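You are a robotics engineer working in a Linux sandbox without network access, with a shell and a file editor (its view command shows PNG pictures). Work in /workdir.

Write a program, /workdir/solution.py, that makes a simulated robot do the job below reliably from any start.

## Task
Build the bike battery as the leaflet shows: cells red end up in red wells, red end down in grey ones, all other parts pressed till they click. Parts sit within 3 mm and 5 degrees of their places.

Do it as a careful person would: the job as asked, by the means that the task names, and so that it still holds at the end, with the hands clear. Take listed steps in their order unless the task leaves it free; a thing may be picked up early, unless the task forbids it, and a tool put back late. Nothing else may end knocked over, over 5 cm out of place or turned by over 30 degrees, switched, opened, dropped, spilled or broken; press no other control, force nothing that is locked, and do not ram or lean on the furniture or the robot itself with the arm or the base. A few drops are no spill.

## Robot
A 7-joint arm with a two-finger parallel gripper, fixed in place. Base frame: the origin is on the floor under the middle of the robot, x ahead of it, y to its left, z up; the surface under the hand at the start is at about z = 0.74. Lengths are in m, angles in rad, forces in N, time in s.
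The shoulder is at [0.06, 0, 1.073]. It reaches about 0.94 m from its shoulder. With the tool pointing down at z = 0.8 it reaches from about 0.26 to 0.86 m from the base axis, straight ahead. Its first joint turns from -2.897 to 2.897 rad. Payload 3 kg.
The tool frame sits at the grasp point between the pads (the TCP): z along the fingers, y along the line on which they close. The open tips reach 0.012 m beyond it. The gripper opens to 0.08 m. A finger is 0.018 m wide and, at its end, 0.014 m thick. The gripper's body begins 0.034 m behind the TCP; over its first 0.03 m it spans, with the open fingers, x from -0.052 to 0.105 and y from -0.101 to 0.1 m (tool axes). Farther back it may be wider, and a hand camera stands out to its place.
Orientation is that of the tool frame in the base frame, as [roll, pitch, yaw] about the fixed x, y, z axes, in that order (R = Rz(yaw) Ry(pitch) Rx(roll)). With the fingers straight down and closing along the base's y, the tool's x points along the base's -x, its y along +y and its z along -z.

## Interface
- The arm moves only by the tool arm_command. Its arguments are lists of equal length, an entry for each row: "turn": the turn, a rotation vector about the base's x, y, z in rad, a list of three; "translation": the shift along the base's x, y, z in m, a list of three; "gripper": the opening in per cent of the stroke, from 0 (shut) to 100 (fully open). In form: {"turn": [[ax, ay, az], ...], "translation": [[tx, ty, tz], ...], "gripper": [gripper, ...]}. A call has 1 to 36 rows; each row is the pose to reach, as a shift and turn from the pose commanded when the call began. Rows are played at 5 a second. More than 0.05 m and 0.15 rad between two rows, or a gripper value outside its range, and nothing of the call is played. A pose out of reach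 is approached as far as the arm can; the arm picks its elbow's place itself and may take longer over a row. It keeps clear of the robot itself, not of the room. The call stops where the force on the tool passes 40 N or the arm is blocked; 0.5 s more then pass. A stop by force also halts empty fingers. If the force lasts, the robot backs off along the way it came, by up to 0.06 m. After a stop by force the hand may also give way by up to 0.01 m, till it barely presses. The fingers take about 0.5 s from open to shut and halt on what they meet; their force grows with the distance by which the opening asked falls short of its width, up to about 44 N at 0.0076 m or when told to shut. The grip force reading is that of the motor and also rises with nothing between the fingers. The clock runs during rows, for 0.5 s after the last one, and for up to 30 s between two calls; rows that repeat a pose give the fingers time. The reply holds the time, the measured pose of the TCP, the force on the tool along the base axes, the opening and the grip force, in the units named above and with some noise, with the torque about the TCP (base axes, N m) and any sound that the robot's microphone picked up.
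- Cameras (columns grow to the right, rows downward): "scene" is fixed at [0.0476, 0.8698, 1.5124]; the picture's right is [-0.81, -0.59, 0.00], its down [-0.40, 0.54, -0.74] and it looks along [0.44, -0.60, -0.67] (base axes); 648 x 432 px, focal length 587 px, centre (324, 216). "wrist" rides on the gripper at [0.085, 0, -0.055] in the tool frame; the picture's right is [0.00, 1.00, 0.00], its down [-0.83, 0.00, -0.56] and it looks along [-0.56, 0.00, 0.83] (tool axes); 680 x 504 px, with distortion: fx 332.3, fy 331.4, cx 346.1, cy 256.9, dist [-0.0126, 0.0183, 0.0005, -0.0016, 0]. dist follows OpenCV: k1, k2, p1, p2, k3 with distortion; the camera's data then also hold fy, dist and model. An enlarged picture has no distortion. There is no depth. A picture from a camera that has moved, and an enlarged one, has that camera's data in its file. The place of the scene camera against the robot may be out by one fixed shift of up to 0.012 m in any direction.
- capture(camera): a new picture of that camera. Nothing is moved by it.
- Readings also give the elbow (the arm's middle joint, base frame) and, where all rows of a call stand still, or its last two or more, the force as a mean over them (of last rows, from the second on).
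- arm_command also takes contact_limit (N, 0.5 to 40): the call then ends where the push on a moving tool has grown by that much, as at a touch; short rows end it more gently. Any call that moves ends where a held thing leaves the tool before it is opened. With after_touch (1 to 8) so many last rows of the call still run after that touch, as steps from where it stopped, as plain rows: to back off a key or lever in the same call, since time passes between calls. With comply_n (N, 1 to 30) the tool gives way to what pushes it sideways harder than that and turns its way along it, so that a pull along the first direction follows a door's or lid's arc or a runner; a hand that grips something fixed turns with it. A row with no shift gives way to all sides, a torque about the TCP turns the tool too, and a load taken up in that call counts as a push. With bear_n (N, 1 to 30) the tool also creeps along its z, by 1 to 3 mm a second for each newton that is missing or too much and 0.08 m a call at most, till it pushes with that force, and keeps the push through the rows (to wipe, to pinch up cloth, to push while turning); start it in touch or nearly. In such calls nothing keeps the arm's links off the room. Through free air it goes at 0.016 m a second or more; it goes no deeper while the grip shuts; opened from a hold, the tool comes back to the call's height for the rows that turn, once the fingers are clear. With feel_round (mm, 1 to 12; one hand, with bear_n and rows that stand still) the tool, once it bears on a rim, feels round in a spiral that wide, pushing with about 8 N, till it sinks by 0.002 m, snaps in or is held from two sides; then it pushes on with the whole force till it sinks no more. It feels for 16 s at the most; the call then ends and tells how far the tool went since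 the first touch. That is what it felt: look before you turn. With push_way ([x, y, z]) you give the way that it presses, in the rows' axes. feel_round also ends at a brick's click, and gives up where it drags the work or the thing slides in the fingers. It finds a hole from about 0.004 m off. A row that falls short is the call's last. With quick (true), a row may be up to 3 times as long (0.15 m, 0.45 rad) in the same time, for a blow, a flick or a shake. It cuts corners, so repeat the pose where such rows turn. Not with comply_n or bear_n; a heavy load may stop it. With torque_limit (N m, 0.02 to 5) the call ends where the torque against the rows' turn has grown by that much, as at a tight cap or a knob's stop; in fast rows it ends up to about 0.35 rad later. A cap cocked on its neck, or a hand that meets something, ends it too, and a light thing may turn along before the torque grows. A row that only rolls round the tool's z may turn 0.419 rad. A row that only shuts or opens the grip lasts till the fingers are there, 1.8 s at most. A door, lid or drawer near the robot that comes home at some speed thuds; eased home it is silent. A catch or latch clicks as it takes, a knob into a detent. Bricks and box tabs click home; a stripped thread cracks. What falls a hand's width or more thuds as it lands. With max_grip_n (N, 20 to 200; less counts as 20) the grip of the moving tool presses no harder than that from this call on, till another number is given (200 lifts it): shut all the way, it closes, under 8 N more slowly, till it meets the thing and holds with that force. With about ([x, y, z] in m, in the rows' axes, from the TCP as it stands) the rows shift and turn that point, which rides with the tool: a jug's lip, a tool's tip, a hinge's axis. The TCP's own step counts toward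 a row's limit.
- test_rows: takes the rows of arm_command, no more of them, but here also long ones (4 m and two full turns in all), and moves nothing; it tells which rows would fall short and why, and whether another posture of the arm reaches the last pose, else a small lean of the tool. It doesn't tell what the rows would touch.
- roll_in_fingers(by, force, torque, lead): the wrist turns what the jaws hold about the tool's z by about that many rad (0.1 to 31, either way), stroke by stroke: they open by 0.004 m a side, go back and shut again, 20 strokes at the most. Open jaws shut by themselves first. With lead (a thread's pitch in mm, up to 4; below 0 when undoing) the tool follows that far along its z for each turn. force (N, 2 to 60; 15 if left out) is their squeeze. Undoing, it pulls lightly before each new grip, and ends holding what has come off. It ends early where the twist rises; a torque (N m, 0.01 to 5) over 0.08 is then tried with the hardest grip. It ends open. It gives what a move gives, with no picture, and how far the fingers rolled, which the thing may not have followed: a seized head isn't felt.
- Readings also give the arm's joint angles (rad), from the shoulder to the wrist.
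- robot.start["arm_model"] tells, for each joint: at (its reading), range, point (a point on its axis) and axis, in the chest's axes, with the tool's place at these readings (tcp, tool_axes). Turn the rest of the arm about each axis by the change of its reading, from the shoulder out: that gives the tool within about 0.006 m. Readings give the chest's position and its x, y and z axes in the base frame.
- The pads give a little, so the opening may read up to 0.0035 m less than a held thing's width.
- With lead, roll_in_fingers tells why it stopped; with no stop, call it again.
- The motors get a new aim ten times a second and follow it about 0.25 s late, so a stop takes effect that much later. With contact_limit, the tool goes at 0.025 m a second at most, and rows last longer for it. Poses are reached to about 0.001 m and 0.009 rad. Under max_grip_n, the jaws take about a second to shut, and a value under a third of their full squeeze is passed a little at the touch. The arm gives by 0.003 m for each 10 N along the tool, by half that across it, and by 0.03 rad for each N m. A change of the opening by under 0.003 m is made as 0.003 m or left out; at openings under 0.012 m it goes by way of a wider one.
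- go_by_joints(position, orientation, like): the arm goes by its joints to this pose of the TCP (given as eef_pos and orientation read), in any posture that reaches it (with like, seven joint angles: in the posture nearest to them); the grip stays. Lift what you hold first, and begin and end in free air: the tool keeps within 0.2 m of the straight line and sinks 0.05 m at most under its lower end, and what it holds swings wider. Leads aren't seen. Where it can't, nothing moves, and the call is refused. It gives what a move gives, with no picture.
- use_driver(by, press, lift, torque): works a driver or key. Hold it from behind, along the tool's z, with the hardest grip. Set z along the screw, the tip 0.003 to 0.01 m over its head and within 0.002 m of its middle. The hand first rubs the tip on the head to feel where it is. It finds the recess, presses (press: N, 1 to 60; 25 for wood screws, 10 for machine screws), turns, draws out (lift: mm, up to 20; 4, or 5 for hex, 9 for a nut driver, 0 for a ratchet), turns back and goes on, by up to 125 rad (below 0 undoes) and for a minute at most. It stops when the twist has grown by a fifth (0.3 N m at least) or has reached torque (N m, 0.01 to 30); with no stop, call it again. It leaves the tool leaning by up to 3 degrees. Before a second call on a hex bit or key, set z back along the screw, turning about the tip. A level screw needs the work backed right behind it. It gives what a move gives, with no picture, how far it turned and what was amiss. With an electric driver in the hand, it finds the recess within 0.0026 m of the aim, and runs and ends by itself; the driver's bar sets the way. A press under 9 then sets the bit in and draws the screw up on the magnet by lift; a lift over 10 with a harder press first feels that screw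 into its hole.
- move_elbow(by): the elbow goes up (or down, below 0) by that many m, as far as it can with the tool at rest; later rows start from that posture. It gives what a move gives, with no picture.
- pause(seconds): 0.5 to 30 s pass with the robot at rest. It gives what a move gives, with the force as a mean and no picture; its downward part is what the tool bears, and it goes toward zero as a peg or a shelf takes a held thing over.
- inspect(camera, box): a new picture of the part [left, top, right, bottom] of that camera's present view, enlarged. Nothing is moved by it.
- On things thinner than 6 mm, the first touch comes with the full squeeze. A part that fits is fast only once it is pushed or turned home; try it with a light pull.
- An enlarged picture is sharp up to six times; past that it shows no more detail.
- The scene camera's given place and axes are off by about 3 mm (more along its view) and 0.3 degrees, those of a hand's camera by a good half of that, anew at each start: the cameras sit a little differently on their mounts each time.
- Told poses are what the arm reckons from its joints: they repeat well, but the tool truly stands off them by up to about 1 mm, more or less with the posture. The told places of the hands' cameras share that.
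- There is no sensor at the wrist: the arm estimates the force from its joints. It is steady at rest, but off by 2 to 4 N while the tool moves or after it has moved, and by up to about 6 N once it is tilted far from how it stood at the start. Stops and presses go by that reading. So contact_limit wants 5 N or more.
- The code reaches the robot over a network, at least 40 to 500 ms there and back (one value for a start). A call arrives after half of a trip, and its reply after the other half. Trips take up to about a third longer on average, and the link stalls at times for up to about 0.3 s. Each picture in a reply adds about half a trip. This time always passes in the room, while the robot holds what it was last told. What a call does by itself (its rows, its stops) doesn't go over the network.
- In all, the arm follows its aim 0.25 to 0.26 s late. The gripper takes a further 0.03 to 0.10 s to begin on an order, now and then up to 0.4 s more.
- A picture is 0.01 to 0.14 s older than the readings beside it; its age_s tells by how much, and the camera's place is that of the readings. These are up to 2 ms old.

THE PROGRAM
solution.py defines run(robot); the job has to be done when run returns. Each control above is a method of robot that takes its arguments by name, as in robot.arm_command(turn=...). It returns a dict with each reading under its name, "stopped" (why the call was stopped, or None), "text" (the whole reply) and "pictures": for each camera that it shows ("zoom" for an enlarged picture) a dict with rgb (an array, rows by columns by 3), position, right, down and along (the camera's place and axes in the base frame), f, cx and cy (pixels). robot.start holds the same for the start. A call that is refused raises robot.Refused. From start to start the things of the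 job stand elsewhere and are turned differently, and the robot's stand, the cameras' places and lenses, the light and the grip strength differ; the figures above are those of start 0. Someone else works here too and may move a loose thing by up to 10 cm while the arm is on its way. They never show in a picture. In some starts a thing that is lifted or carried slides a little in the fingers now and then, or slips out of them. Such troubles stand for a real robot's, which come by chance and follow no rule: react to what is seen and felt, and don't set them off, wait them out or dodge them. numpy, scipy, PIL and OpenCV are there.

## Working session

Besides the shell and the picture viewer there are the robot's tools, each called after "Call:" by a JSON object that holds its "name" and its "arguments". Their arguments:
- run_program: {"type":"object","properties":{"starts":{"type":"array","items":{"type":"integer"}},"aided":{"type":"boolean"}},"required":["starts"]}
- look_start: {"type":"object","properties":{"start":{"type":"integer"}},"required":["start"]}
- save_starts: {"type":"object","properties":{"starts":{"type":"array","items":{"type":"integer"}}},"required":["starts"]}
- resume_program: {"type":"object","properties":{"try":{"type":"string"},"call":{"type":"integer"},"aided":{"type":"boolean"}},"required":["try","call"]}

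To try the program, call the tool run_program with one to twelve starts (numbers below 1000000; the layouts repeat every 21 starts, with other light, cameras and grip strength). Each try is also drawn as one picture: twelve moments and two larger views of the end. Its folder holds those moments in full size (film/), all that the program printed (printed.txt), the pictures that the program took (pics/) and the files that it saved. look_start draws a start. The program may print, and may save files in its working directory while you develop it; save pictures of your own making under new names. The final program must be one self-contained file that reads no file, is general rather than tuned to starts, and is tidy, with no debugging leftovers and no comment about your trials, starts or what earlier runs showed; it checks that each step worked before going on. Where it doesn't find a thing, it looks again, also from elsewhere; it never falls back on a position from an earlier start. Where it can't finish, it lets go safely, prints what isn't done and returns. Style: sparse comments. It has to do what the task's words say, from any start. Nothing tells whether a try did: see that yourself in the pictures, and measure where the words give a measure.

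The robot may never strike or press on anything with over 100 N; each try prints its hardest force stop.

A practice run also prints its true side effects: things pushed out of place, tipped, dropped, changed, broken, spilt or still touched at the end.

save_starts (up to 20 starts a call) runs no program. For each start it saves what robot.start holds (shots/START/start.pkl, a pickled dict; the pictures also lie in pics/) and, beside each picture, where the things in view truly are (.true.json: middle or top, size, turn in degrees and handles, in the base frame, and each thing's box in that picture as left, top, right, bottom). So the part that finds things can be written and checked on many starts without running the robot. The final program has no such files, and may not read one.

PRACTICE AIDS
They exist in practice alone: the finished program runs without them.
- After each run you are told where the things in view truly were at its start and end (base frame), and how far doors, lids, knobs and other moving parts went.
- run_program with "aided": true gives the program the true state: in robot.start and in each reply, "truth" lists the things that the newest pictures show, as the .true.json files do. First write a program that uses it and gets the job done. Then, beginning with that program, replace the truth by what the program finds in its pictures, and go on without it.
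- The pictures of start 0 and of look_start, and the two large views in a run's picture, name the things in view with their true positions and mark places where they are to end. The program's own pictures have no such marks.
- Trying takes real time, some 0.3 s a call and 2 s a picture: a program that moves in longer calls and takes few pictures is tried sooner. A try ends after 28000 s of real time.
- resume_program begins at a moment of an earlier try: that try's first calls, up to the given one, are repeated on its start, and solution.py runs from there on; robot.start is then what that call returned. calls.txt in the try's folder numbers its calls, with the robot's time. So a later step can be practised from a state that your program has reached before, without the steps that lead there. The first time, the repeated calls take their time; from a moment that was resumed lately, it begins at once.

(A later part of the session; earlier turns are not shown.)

```bash
cd /workdir && cat src/07_find.py
```

```text
# ---------------------------------------------------------------- finding things

FLAT = (0.02, 0.02, 0, 0, 0, 0.3)
LOOSE = (0.02, 0.02, 0.01, 0.2, 0.2, 0.3)
HEIGHTS = np.array([0, 4, 8, 12, 18, 24, 31, 38, 45, 52, 59, 66, 72, 78, 84, 90]) * MM


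class Hull:
    """A grid over the table that tells how well each place shows a colour (0 to 255) in the views that see it."""
    STEP = 3 * MM

    def __init__(self, views, origin, low, high, least=2):
        self.views, self.origin = views, origin @ shift(low)
        self.shape = (np.ceil((np.array(high) - low) / self.STEP).astype(int) + 1)[::-1]
        self.least = least
        self.look_past(())
        self.top = cv2.erode(self.table(), np.ones((7, 7), np.uint8))

    def look_past(self, others):
        self.free = [view.free(others) for view in self.views]
        self.count = self.total(self.free)
        self.count[self.count < self.least] = np.iinfo(np.uint16).max
        self.volumes = {}

    def total(self, images):
        """The sum over the views of what their images hold at each place."""
        total = np.zeros(self.shape, np.uint16)
        for view, image in zip(self.views, images):
            P = view.K @ (inv(view.T) @ self.origin)[:3] * (self.STEP, self.STEP, self.STEP, 1)
            ahead = np.add.outer(P[2, 1] * np.arange(self.shape[1]), P[2, 0] * np.arange(self.shape[2])) + P[2, 3] > 0.05
            for k, layer in enumerate(total):
                layer += ahead * cv2.warpPerspective(image, np.c_[P[:, :2], P[:, 2] * k + P[:, 3]], layer.shape[::-1],
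                                                     flags=cv2.INTER_LINEAR | cv2.WARP_INVERSE_MAP)
        return total

    def of(self, colour):
        if colour not in self.volumes:
            total = self.total(view.score(colour) * free for view, free in zip(self.views, self.free))
            self.volumes[colour] = np.minimum(total // self.count, 255).astype(np.uint8)
        return self.volumes[colour]

    def mean(self, colour, places, points):
        """The mean score of the points, set down at each of the places (x, y in grid steps)."""
        steps = np.round(points / self.STEP).astype(int)
        steps = steps[steps[:, 2] < self.shape[0]]
        x, y = (np.clip(places[:, k, None] + steps[:, k], 0, self.shape[2 - k] - 1) for k in (0, 1))
        return self.of(colour)[np.maximum(steps[:, 2], 0), y, x].mean(1) / 255

    def table(self):
        """The table top as a mask, with all that stands on it."""
        bare = cv2.morphologyEx((self.of("table")[0] > 153).astype(np.uint8), cv2.MORPH_OPEN, np.ones((9, 9), np.uint8))
        outlines = cv2.findContours(bare, cv2.RETR_EXTERNAL, cv2.CHAIN_APPROX_SIMPLE)[0]
        large = [o for o in outlines if cv2.contourArea(o) * self.STEP ** 2 > 0.02]
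        return cv2.fillConvexPoly(0 * bare, cv2.convexHull(np.vstack(large)), 1) if large else 0 * bare + 1

    def over_table(self, point):
        x, y = np.round(apply(inv(self.origin), point)[:2] / self.STEP).astype(int)
        return 0 <= y < self.shape[1] and 0 <= x < self.shape[2] and self.top[max(y - 4, 0):y + 5, max(x - 4, 0):x + 5].any()

    def places(self, kind, corners, supports):
        """Grid places that show a thing's colour at the height of its corners, and have something near to bear it."""
        stride = int(round(kind.grain / self.STEP))
        bottom = corners[:, 2].min()
        low, high = (int(max(z, 0) / self.STEP + 0.5) for z in (bottom, corners[:, 2].max()))
        shown = cv2.dilate(self.of(kind.sign)[low:high + 1].max(0), np.ones((2 * stride + 3,) * 2, np.uint8)) * self.top
        places = np.argwhere(shown[::stride, ::stride] > 115)[:, ::-1] * stride
        if bottom < 0.013:
            return places
        below = apply(self.origin, np.c_[places * self.STEP, np.full(len(places), bottom - 0.004)])
        return places[supports.some(supports.highest() > self.origin[2, 3] + bottom - 0.004).distance(below).min(1, initial=1) < kind.radius]

    def search(self, kind, rests, supports):
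        """Likely poses of a kind of thing, the best first, with their scores."""
        found = [np.zeros((0, 6))]
        heights = HEIGHTS if kind.radius < 0.05 else [0, 0.024] if kind is COVER and rests is kind.rests else [0]
        for (number, rest), height in itertools.product(enumerate(rests), heights):
            eyes = apply(inv(rest), np.array([Z + 0.7 * heading(a * DEG) for a in (45, 135, 225, 315)]))
            marks = {colour: apply(rest, points[np.any([kind.showing(colour, eye) for eye in eyes], 0)]) + height * Z
                     for colour, points in kind.marks.items() if colour not in PLAIN}
            marks = {colour: points for colour, points in marks.items() if len(points)}
            corners = apply(rest, kind.points) + height * Z
            places = self.places(kind, corners, supports)
            if not len(places) or max(m[:, 2].mean() for m in marks.values()) > 0.1 > kind.radius:
                continue
            inner, outer = rim(corners, kind.grain)
            count = 1 if kind.round and abs(rest[2, 2]) > 0.99 else int(2 * np.pi * kind.radius / (1.6 * kind.grain)) + 1
            for yaw in np.arange(count) * 2 * np.pi / count:
                R = turn(Z * yaw)
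                score = 0.4 * self.mean(kind.colour, places, apply(R, inner)) - 0.6 * self.mean(kind.colour, places, apply(R, outer))
                at, score = places[score > 0], score[score > 0] - 0.03 * (height > 0) - 0.05 * (number >= len(kind.stable))
                for colour, points in marks.items():
                    score += (0.6 if colour == kind.colour else 0.4) * self.mean(colour, at, apply(R, points))
                found.append(np.c_[score, at, np.tile([height, yaw, number], (len(at), 1))][score > 0.3])
        found = np.vstack(found)
        found = found[np.argsort(-found[:, 0])]
        while len(found):
            score, x, y, height, yaw, number = found[0]
            yield score, self.origin @ shift(x * self.STEP, y * self.STEP, height) @ turn(Z * yaw) @ rests[int(number)]
            close = np.linalg.norm((found[:, 1:4] - (x, y, height)) * (self.STEP, self.STEP, 0.6), axis=1) < 0.45 * kind.radius
            found = found[~(close & (found[:, 5] == number) & (np.cos(found[:, 4] - yaw) > 0.5))]


def rim(corners, grain):
    """Points just inside and just outside a thing's outline as seen from above."""
    ring = corners[cv2.convexHull((corners[:, :2] / MM).astype(np.float32), returnPoints=False)[:, 0]]
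    ring[:, 2] = [corners[np.linalg.norm(corners[:, :2] - p[:2], axis=1) < MM, 2].mean() for p in ring]
    ring = np.vstack([ring, ring[0]])
    ends = np.r_[0, np.cumsum(np.linalg.norm(np.diff(ring[:, :2], axis=0), axis=1))]
    at = (np.arange(28) + 0.5) / 28 * ends[-1]
    points = np.stack([np.interp(at, ends, c) for c in ring.T], 1)
    side = np.diff(ring, axis=0)[np.searchsorted(ends, at) - 1]
    out = np.c_[side[:, 1], -side[:, 0], 0 * at] / np.linalg.norm(side[:, :2], axis=1)[:, None]
    return points - out * grain * 0.8, points + out * grain * 1.6


def likeness(views, kind, T, others=(), instead=None):
    """How well the views show a thing's colours, or another one instead, where it is taken to be; nan if none sees it."""
    scores = []
    for view in views:
        for colour, marks in kind.marks.items():
            points = apply(T, marks)
            pixels = view.project(points)
            seen = view.inside(pixels, 1) & ~covered(view, points, others) & kind.showing(colour, apply(inv(T), view.T[:3, 3]))
            if not seen.any():
                continue
            shown = view.at(pixels[seen])
            if colour == "metal" and not instead:
                ring = apply(T, kind.middle) + 1.4 * kind.radius * np.array([heading(a) for a in np.arange(0, 6.2, 0.2)])
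                ground = np.median(view.at(view.project(ring)), 0)
                contrast = np.abs(shown - ground).max(1) + np.abs(np.ptp(shown - ground, axis=1))
                scores += list(ramp(contrast / ground.max(), 0.1, 0.3))
            else:
                scores += list(colour_score(shown, instead or colour))
    return np.mean(scores) if len(scores) >= 8 else np.nan


def shapes(things, near, but=None):
    """The things round a place that may hide it."""
    return [(t.kind.solids, t.T) for t in things if t is not but and np.linalg.norm(t.middle() - near) < t.kind.radius + 0.15]


def judged(views, thing, others):
    """A thing fitted to the views, with how well it agrees with them."""
    kind = thing.kind
    reaches = np.geomspace(2 * kind.grain, 2 * MM, 5)
    T, share = fit(views, kind.solids, thing.T, FLAT, reaches, others)
    found = [(share if thing.level else 0.75 * share, T)]
    if kind not in FURNITURE:
        T, share = fit(views, kind.solids, T, LOOSE, reaches[[1, 2, 3, 4, 4]], others)
        found.append((0.8 * share, T))
    return max(((share * np.nan_to_num(likeness(views, kind, T, others)), T) for share, T in found), key=lambda r: r[0])


def variants(kind, T):
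    """Poses that are easily taken for this one: the body in the same place but facing another way, or a little aside."""
    if kind not in (COVER, FUSE, BOARD):
        return []
    body = 18 * MM * Z if kind is BOARD else kind.solids[0].middle
    rest = kind.rests[int(kind is not FUSE and abs(T[2, 2]) < 0.7)]
    yaw = np.arctan2(-T[0, 1], T[1, 1]) if abs(T[2, 1]) < 0.7 else np.arctan2(-T[0, 0], T[1, 0])
    turned = [pose((turn(Z * (yaw + a * DEG)) @ rest)[:3, :3]) for a in (0, 90, 180, 270)]
    aside = [shift(0.02 * heading(yaw + a * DEG)) @ T for a in (0, 90, 180, 270) if kind is COVER]
    return [shift(apply(T, body)) @ R @ shift(-body) for R in turned] + aside


def levelled(thing, table, things):
    """Sets a thing square on what it stands on, if it is nearly so."""
    thing.level = thing.kind in FURNITURE
    if thing.level:
        return thing
    up = thing.T[2, :3]
    axis = thing.T[:3, np.abs(up).argmax()] * np.sign(up[np.abs(up).argmax()])
    if thing.kind.round and abs(up[2]) < 0.5:
        axis = unit(Z - thing.T[:3, 2] * up[2])
    middle = thing.middle()
    T = shift(middle) @ turn(np.cross(axis, Z)) @ shift(-middle) @ thing.T
    floors = [(table, 5 * MM)]
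    for other in things:
        boxes = other.boxes()
        under = boxes.some(boxes.distance(middle[None] * (1, 1, 0) + table * Z)[0] < MM)
        if len(under.middle) and other.kind in (CASE, TRAY, STAND):
            floors = [(under.highest().max(), 3 * MM)]
            if abs(up[2]) > 0.9 and (thing.kind, other.kind) in SOCKETS:
                floors.insert(0, (table + SOCKETS[thing.kind, other.kind] * MM, 8 * MM))
    bottom = apply(T, thing.kind.points)[:, 2].min()
    floor = next((z for z, play in floors if abs(bottom - z) < play), None)
    thing.level = floor is not None and axis[2] > np.cos(8 * DEG)
    if thing.level:
        thing.T = shift(0, 0, floor - bottom) @ T
    return thing


def seats(hull, kind, known):
    """Poses in which a single part may sit in a socket: the board in its stand, or any of them loose in its own place."""
    found = [max((t.T @ shift(x * MM, 0, 8 * MM) for x in (-31.5, 31.5)), key=lambda T: np.nan_to_num(likeness(hull.views, kind, T)))
             for t in known if kind is BOARD and t.kind is STAND]
    if kind not in (CELL, BRIDGE) and any(t.placed for t in known):
        found += [shift(0, 0, up) @ p.T for p in places(known[0].T) if p.kind is kind for up in np.linspace(MM, p.entry + 2 * MM, 4)]
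    return found


def locate(hull, kind, count, known):
    """Up to so many things of a kind, apart from the known things. The bulky cover is first sought flat on the table."""
    found = sought(hull, kind, count, known, kind.stable) if kind is COVER else []
    if not any(merit > 0.7 for merit, _ in found):
        found += sought(hull, kind, count, known, kind.rests)
    return [thing for _, thing in sorted(found, key=lambda f: -f[0])[:count]]


def sought(hull, kind, count, known, rests):
    """Things that the views bear out, each with its merit."""
    def settled(T):
        return levelled(Thing(kind, T), hull.origin[2, 3], known)

    def best_of(poses):
        return max((judged(hull.views, settled(T), others) for T in poses), key=lambda r: r[0], default=(0, None))

    supports = Boxes.join(t.boxes() for t in known if t.kind is not LEAFLET)
    guesses = [(np.inf, T) for T in seats(hull, kind, known)] + list(itertools.islice(hull.search(kind, rests, supports), 60 * count + 160))
    body = COVER_ROOF if kind is COVER else kind.boxes
    found = []
    for _ in range(count + 9):
        things = known + [thing for _, thing in found]
        obstacles = Boxes.join(t.boxes() for t in things if (kind, t.kind) not in SOCKETS)
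        guesses = [(score, T) for score, T in guesses if score == np.inf or body.at(T).gaps(obstacles).min() > -0.004 - kind.grain]
        if not guesses or sum(merit > (0.7 if kind is COVER else 0.5) for merit, _ in found) >= count:
            break
        middle = apply(guesses[0][1], kind.middle)
        near = [np.linalg.norm(apply(T, kind.middle) - middle) < 0.5 * kind.radius for _, T in guesses]
        top = max((score for (score, _), n in zip(guesses, near) if n and score < np.inf), default=0)
        rivals = [T for (score, T), n in zip(guesses, near) if n and score >= top - 0.16][:10]
        guesses = [g for g, n in zip(guesses, near) if not n]
        others = shapes(things, middle)
        merit, T = best_of(rivals)
        for _ in range(2):
            better = best_of(variants(kind, T))
            if better[0] < merit + 0.02:
                break
            merit, T = better
        middle = apply(T, kind.middle)
        if (merit > (0.33 if kind is COVER else 0.2) and (kind is LEAFLET or hull.over_table(middle))
                and all(np.linalg.norm(middle - t.middle()) > 0.009 for _, t in found)
                and likeness(hull.views, kind, T, others, kind.sign) > 0.004):
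            found.append((merit, settled(T)))
        LOG.append((kind.name, top, len(rivals), merit, T))
    return found


LOG = []


def find_case(view, table):
    """The case, by the chequer of its red wells."""
    centre = view.on_level([view.c], table)[0]
    hull = Hull([view], shift(centre), (-0.5, -0.5, 0.033), (0.5, 0.5, 0.033), 1)
    red = cv2.blur(hull.of("red")[0] / np.float32(255), (7, 7))
    best = []
    for yaw in np.arange(0, 360, 6) * DEG:
        R = turn(Z * yaw)
        at = [np.roll(red, -np.round(apply(R, np.array([x, y, 0]) * MM)[:2] / hull.STEP).astype(int), (1, 0)) for x, y, _ in WELLS]
        reds = np.array([a for a, w in zip(at, WELLS) if w[2]])
        score = reds.min(0) + reds.mean(0) - 2 * np.mean([a for a, w in zip(at, WELLS) if not w[2]], 0)
        j, i = np.unravel_index(score.argmax(), score.shape)
        best.append((score[j, i], hull.origin @ shift(i * hull.STEP, j * hull.STEP, -0.033) @ R))
    score, T = max(best, key=lambda b: b[0])
    if score < 0.4:
        return None
    T, share = fit([view], CASE.solids, T, (0.02, 0.02, 0, 0, 0, 0.2), np.array([7, 5, 3, 3, 2]) * MM)
    return T if share > 0.35 else None


def calibrate(views, T):
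    """Fits the camera's seat on the hand and the case's pose together."""
    correction, total = np.eye(4), np.zeros(12)
    slack = np.array([0.02, 0.02, 0.02, 0, 0, 0.1] + [0.003] * 3 + [0.005] * 3)
    share = 0
    for solids, reach in [(CASE.solids, r * MM) for r in (7, 5, 4, 3)] + [(RIMS, r * MM) for r in (3, 2.5, 2, 2)]:
        seen = [(v, m) for v in views for m in [measure(v, solids, T, (), reach)] if m]

        def misses(x):
            moved, seat = nudged(T, x[:6]), nudged(correction, x[6:])
            return np.concatenate([((v.project(apply(moved, m[0]), v.told @ seat) * m[1]).sum(1) - m[2]) * m[4] for v, m in seen])

        weights = np.concatenate([m[3] for _, m in seen])
        x, left = solve(misses, weights, slack, total, reach / 3)
        T, correction, total = nudged(T, x[:6]), nudged(correction, x[6:]), total + x
        for view in views:
            view.T = view.told @ correction
        share = np.mean((weights > 0.2) & (np.abs(left) < 0.8 * MM))
    return T, correction, share
```

```bash
cd /workdir && cat src/08_plan.py
```

```text
# ---------------------------------------------------------------- planning grips

class Grip:
    """The tool's pose in a thing's axes. `fits` tells whether the thing can be put in its place with it."""

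    def __init__(self, T, width, cost=0.0, fits=True):
        self.T, self.width, self.cost, self.fits = T, width, cost, fits


def grips_at(point, back, close, lean, width, cost, fits=True, aside=0.0):
    """Both ways round of a grip whose hand leans from `back` about the closing line; the point is in mm."""
    side = np.cross(close, back) * np.sign(lean)
    z = -(back * np.cos(lean * DEG) + side * abs(np.sin(lean * DEG)))
    return [Grip(frame(s * close, z, (point + aside * side) * MM), width * MM, cost, fits) for s in (1, -1)]


def tip_reach(lean):
    """How far, in mm, the fingertips reach beyond the TCP in a direction that far from their own."""
    s, c = abs(np.sin(lean * DEG)), abs(np.cos(lean * DEG))
    return max(7.5 * s + 12 * c, 9.5 * (s + c))


def rough_grips(point, closings, distances=(1, 6, 9.5, 12)):
    """Grips from all round, good for laying a thing down elsewhere."""
    return [g for close, width in closings for angle in np.arange(0, 360, 22.5) * DEG for away in distances
            for back in [apply(turn(close * angle), np.roll(close, 1))]
            for g in grips_at(point + away * back, back, close, 0, width, 2 + away / 20, False)]


def make_grips():
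    leans = np.arange(-90, 91, 15)
    slight = leans[np.abs(leans) <= 45]
    cell = [g for end in (Z, -Z) for lean in (0, 10, 20, 30, 38, 45, 60, 75, 90) for depth, aside in ((7, 0), (14, 0), (12, 6.5), (22, 6.5), (32, 6.5))
            if lean >= 45 or not aside
            for g in grips_at(end * (32.5 - depth), end, Y, lean, 18, lean / 60 + aside / 20 + abs(depth - 12) / 50, True, aside)]
    cell += [g for lean in (-30, -15, 0, 15, 30) for g in grips_at(X * 6.5, X, Z, lean, 65, 2, False)]
    bridge = [g for lean in leans[np.abs(leans) <= 60] for close, width, cost in ((Y, 12, 0), (X, 18, 0.6))
              for g in grips_at(Z * (11.4 + tip_reach(lean)), Z, close, lean, width, cost + abs(lean) / 30, True,
                                5 * abs(np.sin(lean * DEG)))]
    bridge += rough_grips(Z * 5, ((X, 24.4), (Y, 62.4))) + rough_grips(Z * 11.5, ((Z, 23.1),))
    bridge += rough_grips(Z * 18, ((Y, 12), (X, 18)), (6, 9.5, 12))
    board = [g for lean in slight for height in (48, 54) for g in grips_at(Z * height, Z, Y, lean, 50, abs(lean) / 30 + height / 30)]
    board += [g for lean in (45, 60, 75) for s in (1, -1) for g in grips_at(Z * 45, Z, Y, s * lean, 50, 4, True, 10.4)]
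    board += [g for lean in slight for g in grips_at(Z * 48, Z, X, lean, 10, 3 + abs(lean) / 30)]
    board += rough_grips(Z * 28, ((Y, 50), (Z, 56))) + rough_grips(Z * 46, ((X, 10),), (1, 12)) + rough_grips(Z * 7, ((X, 10),), (1, 12))
    fuse = [g for lean in leans for g in grips_at(Z * 15, Z, Y, lean, 29.2, abs(lean) / 90)]
    fuse += [g for lean in (45, 50, 55, 60, 67, 75, 90) for s in (1, -1) for height in (16, 20.5)
             for g in grips_at(Z * height, Z, Y, s * lean, 29.2, lean / 90 + height / 10 - 1, True, 10.8)]
    fuse += rough_grips(Z * 10.5, ((X, 9), (Y, 29.2))) + rough_grips(Z * 4.25, ((Z, 33.5),))
    cap = [g for lean in np.r_[0:30:7.5, 30:61:15] for extra in (4, 6.5)
           for g in grips_at(Z * (extra + tip_reach(lean)), Z, Y, lean, 19.9, lean / 40 + extra / 10, True, 4 * np.sin(lean * DEG))]
    cap += rough_grips(Z * 8.8, ((Y, 19.9), (Z, 17.6)))
    cover = [g for lean in (-15, 0, 15) for g in grips_at(Z * (91.3 + tip_reach(lean)), Z, X, lean, 11.5, abs(lean) / 15)]
    cover += [g for lean in leans for aside in (0, 4, 7)
              for g in grips_at(Z * (91.3 + tip_reach(lean)), Z, Y, lean, 70, 1 + aside / 10, False, aside)]
    cover += [g for end in (-1, 1) for lean in (-55, -45, -30, 30, 45, 55) for aside in (-8, 0, 8)
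              for g in grips_at(np.array([0, end * 82, 4]), -Z, Y, lean, 3, 2, False, aside)]
    found = {CELL: cell, BRIDGE: bridge, BOARD: board, FUSE: fuse, CAP: cap, COVER: cover}
    body = {COVER: Boxes.spanning((-36, -33, -83, 83, 0, 90), (33, 36, -83, 83, 0, 90), (-36, 36, -83, 83, 87, 90))}
    return {kind: [g for g in grips if PALM.at(g.T).gaps(kind.boxes).min() > 0
                   and (kind not in body or finger_boxes(g.width, g.width + 0.016).at(g.T).gaps(body[kind]).min() > 0)]
            for kind, grips in found.items()}


GRIPS = make_grips()
DRAGS = [g for along in (-45, 0, 45) for angle in np.arange(0, 360, 30) * DEG for lean in (0, 20, 40)
         for close in [np.array([0, np.cos(angle), np.sin(angle)])] for up in (X, -X)
         for g in grips_at(up * (37 + tip_reach(lean)) + Y * along + Z * 45, up, close, lean, 34, lean / 40 + abs(along) / 30, False)]
PRESSES = {kind: [g for lean, aside in ((0, 0), (15, -4), (-15, -4), (30, -0.5), (-30, -0.5))
                  for g in grips_at(Z * (kind.points[:, 2].max() / MM + tip_reach(lean)), Z, Y, lean, 0, abs(lean) / 15, True, aside)]
           for kind in GRIPS}
ASKEW = {BRIDGE: (12, 24), FUSE: (12,)}
SIDES = ((0.008, 0.0), (0.005, 0.1), (0.003, 0.4), (0.0017, 1.0))
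BACK = 0.045
HOP = 3


def twins(kind, T):
    """The poses in which a thing looks the same as in T."""
    if kind.round:
        if abs(T[2, 2]) < 0.97:
            T = frame(np.cross(Z, T[:3, 2]), T[:3, 2], T[:3, 3])
        return np.array([T @ turn(Z * a * DEG) for a in range(0, 360, 15)])
    return np.array([T, T @ turn(Z * np.pi)])


def costs(holds):
    return np.array([h.cost for h in holds])


def tightness(gaps, ample):
    return np.where(gaps > 0, ramp(gaps, ample, 0) ** 2, np.inf)


class Hold:
    """A grip on a thing at a pose, with the arm's posture and the opening that there is room for."""

    def __init__(self, cost, grip=None, T=None, q=None, opening=None):
        self.cost, self.grip, self.T, self.q, self.opening = cost, grip, T, q, opening
        self.home = False
        self.fall = np.eye(4)

    @property
    def tool(self):
        return self.T @ self.grip.T


class Planner:
    def __init__(self, room):
        self.room, self.kin = room, room.kin
        self.failed = []

    def holds(self, poses, grips, but=(), lift=0.05, sides=SIDES):
        """For each grip the best hold on a thing that is at one of the poses."""
        room, best = self.room, [Hold(np.inf)] * len(grips)
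        obstacles = room.obstacles(but)
        obstacles = obstacles.some(obstacles.distance(poses[:, :3, 3]).min(0) < 0.45)
        tools = (poses[:, None] @ np.array([g.T for g in grips])).reshape(-1, 4, 4)
        width = np.tile([g.width for g in grips], len(poses))
        cost = np.where(tools[:, 2, 2] < 0.05, 0.6 * (1 + tools[:, 2, 2]), np.inf)
        opening = np.zeros(len(tools))
        cost[np.isfinite(cost)] += tightness(room.gaps(PALM, tools[np.isfinite(cost)], obstacles), 0.012)
        for w in np.unique(width):
            left = np.flatnonzero(np.isfinite(cost) & (width == w))
            left = left[room.gaps(finger_boxes(w), tools[left], Boxes.spanning()) > 0]
            extra = np.full(len(tools), np.inf)
            for side, price in sides:
                wide = min(w + 2 * side, STROKE)
                left = left[extra[left] > price]
                gaps = [room.gaps(finger_boxes(w, wide), tools[left] @ shift(0, 0, -k), obstacles, False) for k in (0, 0.02)]
                offer = price + tightness(np.min(gaps, 0), 0.003)
                better = offer < extra[left]
                extra[left[better]], opening[left[better]] = offer[better], wide
            cost[width == w] += extra[width == w]
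        left = np.flatnonzero(np.isfinite(cost))
        q = np.full((len(tools), 7), np.nan)
        q[left] = self.kin.solve_all(tools[left])
        left = left[np.isfinite(q[left, 0])]
        cost[left] += self.kin.strain(q[left]) + tightness(room.arm_gaps(q[left], obstacles, None), 0.02)
        left = left[np.isfinite(cost[left])]
        for moved in (tools[left] @ shift(0, 0, -BACK), shift(0, 0, lift / 2) @ tools[left], shift(0, 0, lift) @ tools[left]):
            cost[left] += np.where(room.gaps(PALM, moved, obstacles) > 0, 0, np.inf)
        for k in sorted(left, key=lambda k: cost[k]):
            number = k % len(grips)
            if cost[k] < best[number].cost:
                total = cost[k] + self.access(tools[k], q[k], lift)
                if total < best[number].cost:
                    best[number] = Hold(total, grips[number], poses[k // len(grips)], q[k], opening[k])
        return best

    def access(self, tool, q, lift):
        """The cost of coming to a pose from behind and from above; it grows where that has failed more than once."""
        ways = [[shift(0, 0, up) @ T for up in (0, 0.04, 0.08)] for T in (tool @ shift(0, 0, -BACK), shift(0, 0, lift) @ tool)]
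        failures = sum(far < 0.015 and turned < 20 * DEG for far, turned in (apart(tool, T) for T in self.failed))
        return max((np.inf, 3, 1, 0)[self.kin.follows(q, way)] for way in ways) + 2 * max(failures - 1, 0)

    def picks(self, thing, but=()):
        """Holds on a thing where it is. A small thing may be taken askew: the fingers turn it as they close."""
        kind, grips = thing.kind, GRIPS[thing.kind]
        best = self.holds(twins(kind, thing.T), grips, [thing, *but])
        for angle in ASKEW.get(kind, ()) if thing.level else ():
            turned = [shift(thing.middle()) @ turn(Z * a * DEG) @ shift(-thing.middle()) @ thing.T for a in (angle, -angle)]
            others = self.holds(np.vstack([twins(kind, T) for T in turned]), grips, [thing, *but], sides=SIDES[:1])
            for hold in (h for h in others if h.grip):
                hold.cost += 1 + angle / 12 if hold.grip.width < 0.04 else np.inf
            best = [min(pair, key=lambda h: h.cost) for pair in zip(best, others)]
        return best

    def homes(self, thing, place, grips, but=()):
        holds = self.holds(twins(thing.kind, place.T), grips, [thing, *but], place.lift)
        for hold in holds:
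            hold.home = True
        return [h if g.fits else Hold(np.inf) for h, g in zip(holds, grips)]

    def spots(self, thing, rest):
        """Poses on free parts of the table: two in easy reach and one nearby. The flat fuse may also lie on the empty tray."""
        room, kind = self.room, thing.kind
        poses = np.array([shift(p) for p in room.surface]) @ rest
        free = kind.boxes.at(poses).gaps(room.obstacles([thing]), 0.11).reshape(len(poses), -1).min(1)
        inside = room.inland(room.surface[:, None] + apply(rest, kind.points[::7]) * (1, 1, 0)).min(1)
        reach = np.linalg.norm((room.surface - self.kin.shoulder)[:, :2], axis=1)
        merit = free + 1.6 * np.minimum(inside, 0.05) + 0.4 * np.minimum(inside, 0.18) - 0.6 * np.maximum(np.abs(reach - 0.55) - 0.09, 0)
        merit[(free < 0.012) | (inside < 0.015)] = -np.inf
        found = []
        for pull, room_round in ((0.25, 0.06), (0.03, 0.15), (0.03, 0)):
            if np.isfinite(merit.max()):
                best = (merit - pull * np.linalg.norm(room.surface - thing.middle(), axis=1)).argmax()
                found.append(poses[best])
                merit[np.linalg.norm(room.surface - room.surface[best], axis=1) < room_round] = -np.inf
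        if kind is FUSE:
            found += [shift(apply(t.T, np.array([0, y, 0.024]))) @ rest for t in room.things if t.kind is TRAY for y in (-0.07, 0.07)]
        return found

    def rests(self, thing):
        """Poses in which the thing can be laid down."""
        kind = thing.kind
        return [T for rest in kind.stable for yaw in range(0, 360 if abs(rest[2, 2]) < 0.99 else 30 if kind.round else 180, 30)
                for T in self.spots(thing, turn(Z * yaw * DEG) @ rest)]

    def risk(self, thing, T):
        """The cost of carrying a thing to a pose: by the way's length, and by how near the table's edge that is."""
        way = np.linalg.norm(apply(T, thing.kind.middle) - thing.middle())
        return 2 * way + 2 * ramp(self.room.inland(apply(T, thing.kind.points)).min(), 0.18, 0.02)

    def tipped(self, thing, T, grips):
        """Holds that let go of a thing while it stands on an edge, from where it drops into the pose T."""
        kind, points = thing.kind, apply(T, thing.kind.points)
        low = points[points[:, 2] < points[:, 2].min() + MM]
        axes = [unit(axis * (1, 1, 0)) for axis in T[:3, :3].T if abs(axis[2]) < 0.5]
        if kind.round:
            axes = [heading(a * DEG) for a in range(0, 180, 30)] if abs(T[2, 2]) > 0.99 else axes[:1]
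        found = [[Hold(np.inf)] * len(grips)]
        for axis in axes + [-a for a in axes]:
            edge = low[(low @ np.cross(axis, Z)).argmax()]
            arm = edge - apply(T, kind.middle)
            angle = min(np.arctan2(arm @ np.cross(axis, Z), -arm[2]) - 12 * DEG, 32 * DEG)
            if angle > 15 * DEG:
                tip = shift(edge) @ turn(axis * angle) @ shift(-edge)
                tip = shift(0, 0, edge[2] - apply(tip, points)[:, 2].min()) @ tip
                found.append(self.holds(twins(kind, tip @ T), grips, [thing]))
                for hold in found[-1]:
                    hold.cost, hold.fall = hold.cost + 2, inv(tip)
        return [min(holds, key=lambda h: h.cost) for holds in zip(*found)]

    def move(self, thing, place, held=None, park=False):
        """The next move towards a place: its cost, a hold on the thing where it is and one where it goes."""
        grips = GRIPS[thing.kind] + ([held] if held else [])
        price = np.array([g.cost for g in grips])
        here = [Hold(0 if g is held else np.inf) for g in grips] if held else self.picks(thing)
        best = np.inf, None, None
        if not np.isfinite(costs(here).min()):
            return best
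        there = self.homes(thing, place, grips)
        home = costs(there) + price
        if not park:
            k = (costs(here) + home).argmin()
            best = costs(here)[k] + home[k], here[k], there[k]
        rests = self.rests(thing) if best[0] > 2 * HOP and (park or np.isfinite(home.min())) else []
        if not rests:
            return best
        holds = [self.holds(twins(thing.kind, T), grips, [thing]) for T in rests]
        up = np.array([costs(h) for h in holds])
        for tip in (False, True):
            useful = np.flatnonzero(np.isfinite(np.vstack([costs(here), up])).any(0))
            for row, T in zip(holds, rests if tip else ()):
                for k, hold in zip(useful, self.tipped(thing, T, [grips[k] for k in useful])):
                    row[k] = min(row[k], hold, key=lambda h: h.cost)
            down = np.array([costs(h) + self.risk(thing, T) for h, T in zip(holds, rests)])
            left = np.minimum((up + home).min(1), 20 if park else np.inf)
            for _ in range(3):
                left = np.minimum(left, (up + price + (down + left[:, None]).min(0)).min(1) + HOP)
            total = costs(here) + price + down + left[:, None] + HOP
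            r, k = np.unravel_index(total.argmin(), total.shape)
            if total[r, k] < best[0]:
                best = total[r, k], here[k], holds[r][k]
            if np.isfinite(best[0]) or thing.kind in (CELL, COVER):
                break
        return best

    def aside(self, thing, grip):
        """A hold that sets a held thing down anywhere: on one of its faces if that can be done, else as it is held; or None."""
        holds = [self.holds(twins(thing.kind, T), [grip], [thing])[0] for T in self.rests(thing)]
        if not np.isfinite(costs(holds).min(initial=np.inf)):
            R = pose((self.room.arm.T @ inv(grip.T))[:3, :3])
            fingers = finger_boxes(grip.width).at(R @ grip.T).lowest().min() - apply(R, thing.kind.points)[:, 2].min()
            holds = [self.holds(T[None], [grip], [thing])[0] for yaw in range(0, 360, 45)
                     for T in self.spots(thing, thing.kind.resting(turn(Z * yaw * DEG) @ R, max(0, 0.002 - fingers)))]
        return min((h for h in holds if h.grip), key=lambda h: h.cost + self.risk(thing, h.T), default=None)

    def lying_in(self, place):
        """The loose things that lie in a place or in the way down to it."""
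        shaft = place.kind.boxes.at([shift(0, 0, k * place.lift) @ place.T for k in (0, 0.5, 1)])
        return [t for t in self.room.things if t.kind in GRIPS and not t.placed and t.boxes().gaps(shaft).min() < 0.5 * MM]

    def blockers(self, thing, place):
        """The fewest loose things that must go before a thing can be taken and put in its place."""
        def possible(gone):
            return np.isfinite(costs(self.picks(thing, gone)).min() + costs(self.homes(thing, place, GRIPS[thing.kind], gone)).min())

        def distance(other):
            return other.boxes().distance(np.array([thing.middle(), place.T[:3, 3]])).min()

        gone = sorted((t for t in self.room.things if t.kind in GRIPS and not t.placed and t is not thing and distance(t) < 0.3),
                      key=distance, reverse=True)
        if not possible(gone):
            return []
        for other in list(gone):
            if possible([t for t in gone if t is not other]):
                gone.remove(other)
        return gone

    def drag(self, thing):
        """Holds at both ends of a short slide over the table that brings the lying cover to where it can be taken."""
        room, middle = self.room, thing.middle()
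        grips = [g for g in DRAGS if (thing.T @ g.T)[2, 2] < 0]
        here = self.holds(thing.T[None], grips, [thing], sides=SIDES[-1:])
        obstacles = room.obstacles([thing])
        least = min(thing.boxes().gaps(obstacles).min(), 0.006) - 0.001
        slides = [(far + 0.05 * abs(angle), shift(middle + far * heading(way)) @ turn(Z * angle) @ shift(-middle) @ thing.T)
                  for far in (0.02, 0.04, 0.07, 0.1, 0.14) for way in np.arange(0, 360, 30) * DEG
                  for angle in np.array([0, -20, 20, -40, 40]) * DEG]
        best = np.inf, None, None
        for length, T in sorted(slides, key=lambda s: s[0]):
            path = [between(thing.T, T, k) for k in np.linspace(0.2, 1, 5)]
            if 30 * length > best[0] or thing.kind.boxes.at(path).gaps(obstacles).min() < least:
                continue
            ease = np.sort(costs(self.holds(T[None], GRIPS[thing.kind], [thing])) + [g.cost for g in GRIPS[thing.kind]])[1]
            if 30 * length + ease < best[0] and room.inland(apply(T, thing.kind.points)).min() > 0.01:
                there = self.holds(T[None], grips, [thing], sides=SIDES[-1:])
                total = costs(here) + costs(there) + [g.cost for g in grips] + 30 * length + ease
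                if total.min() < best[0]:
                    best = total.min(), here[total.argmin()], there[total.argmin()]
        return best
```

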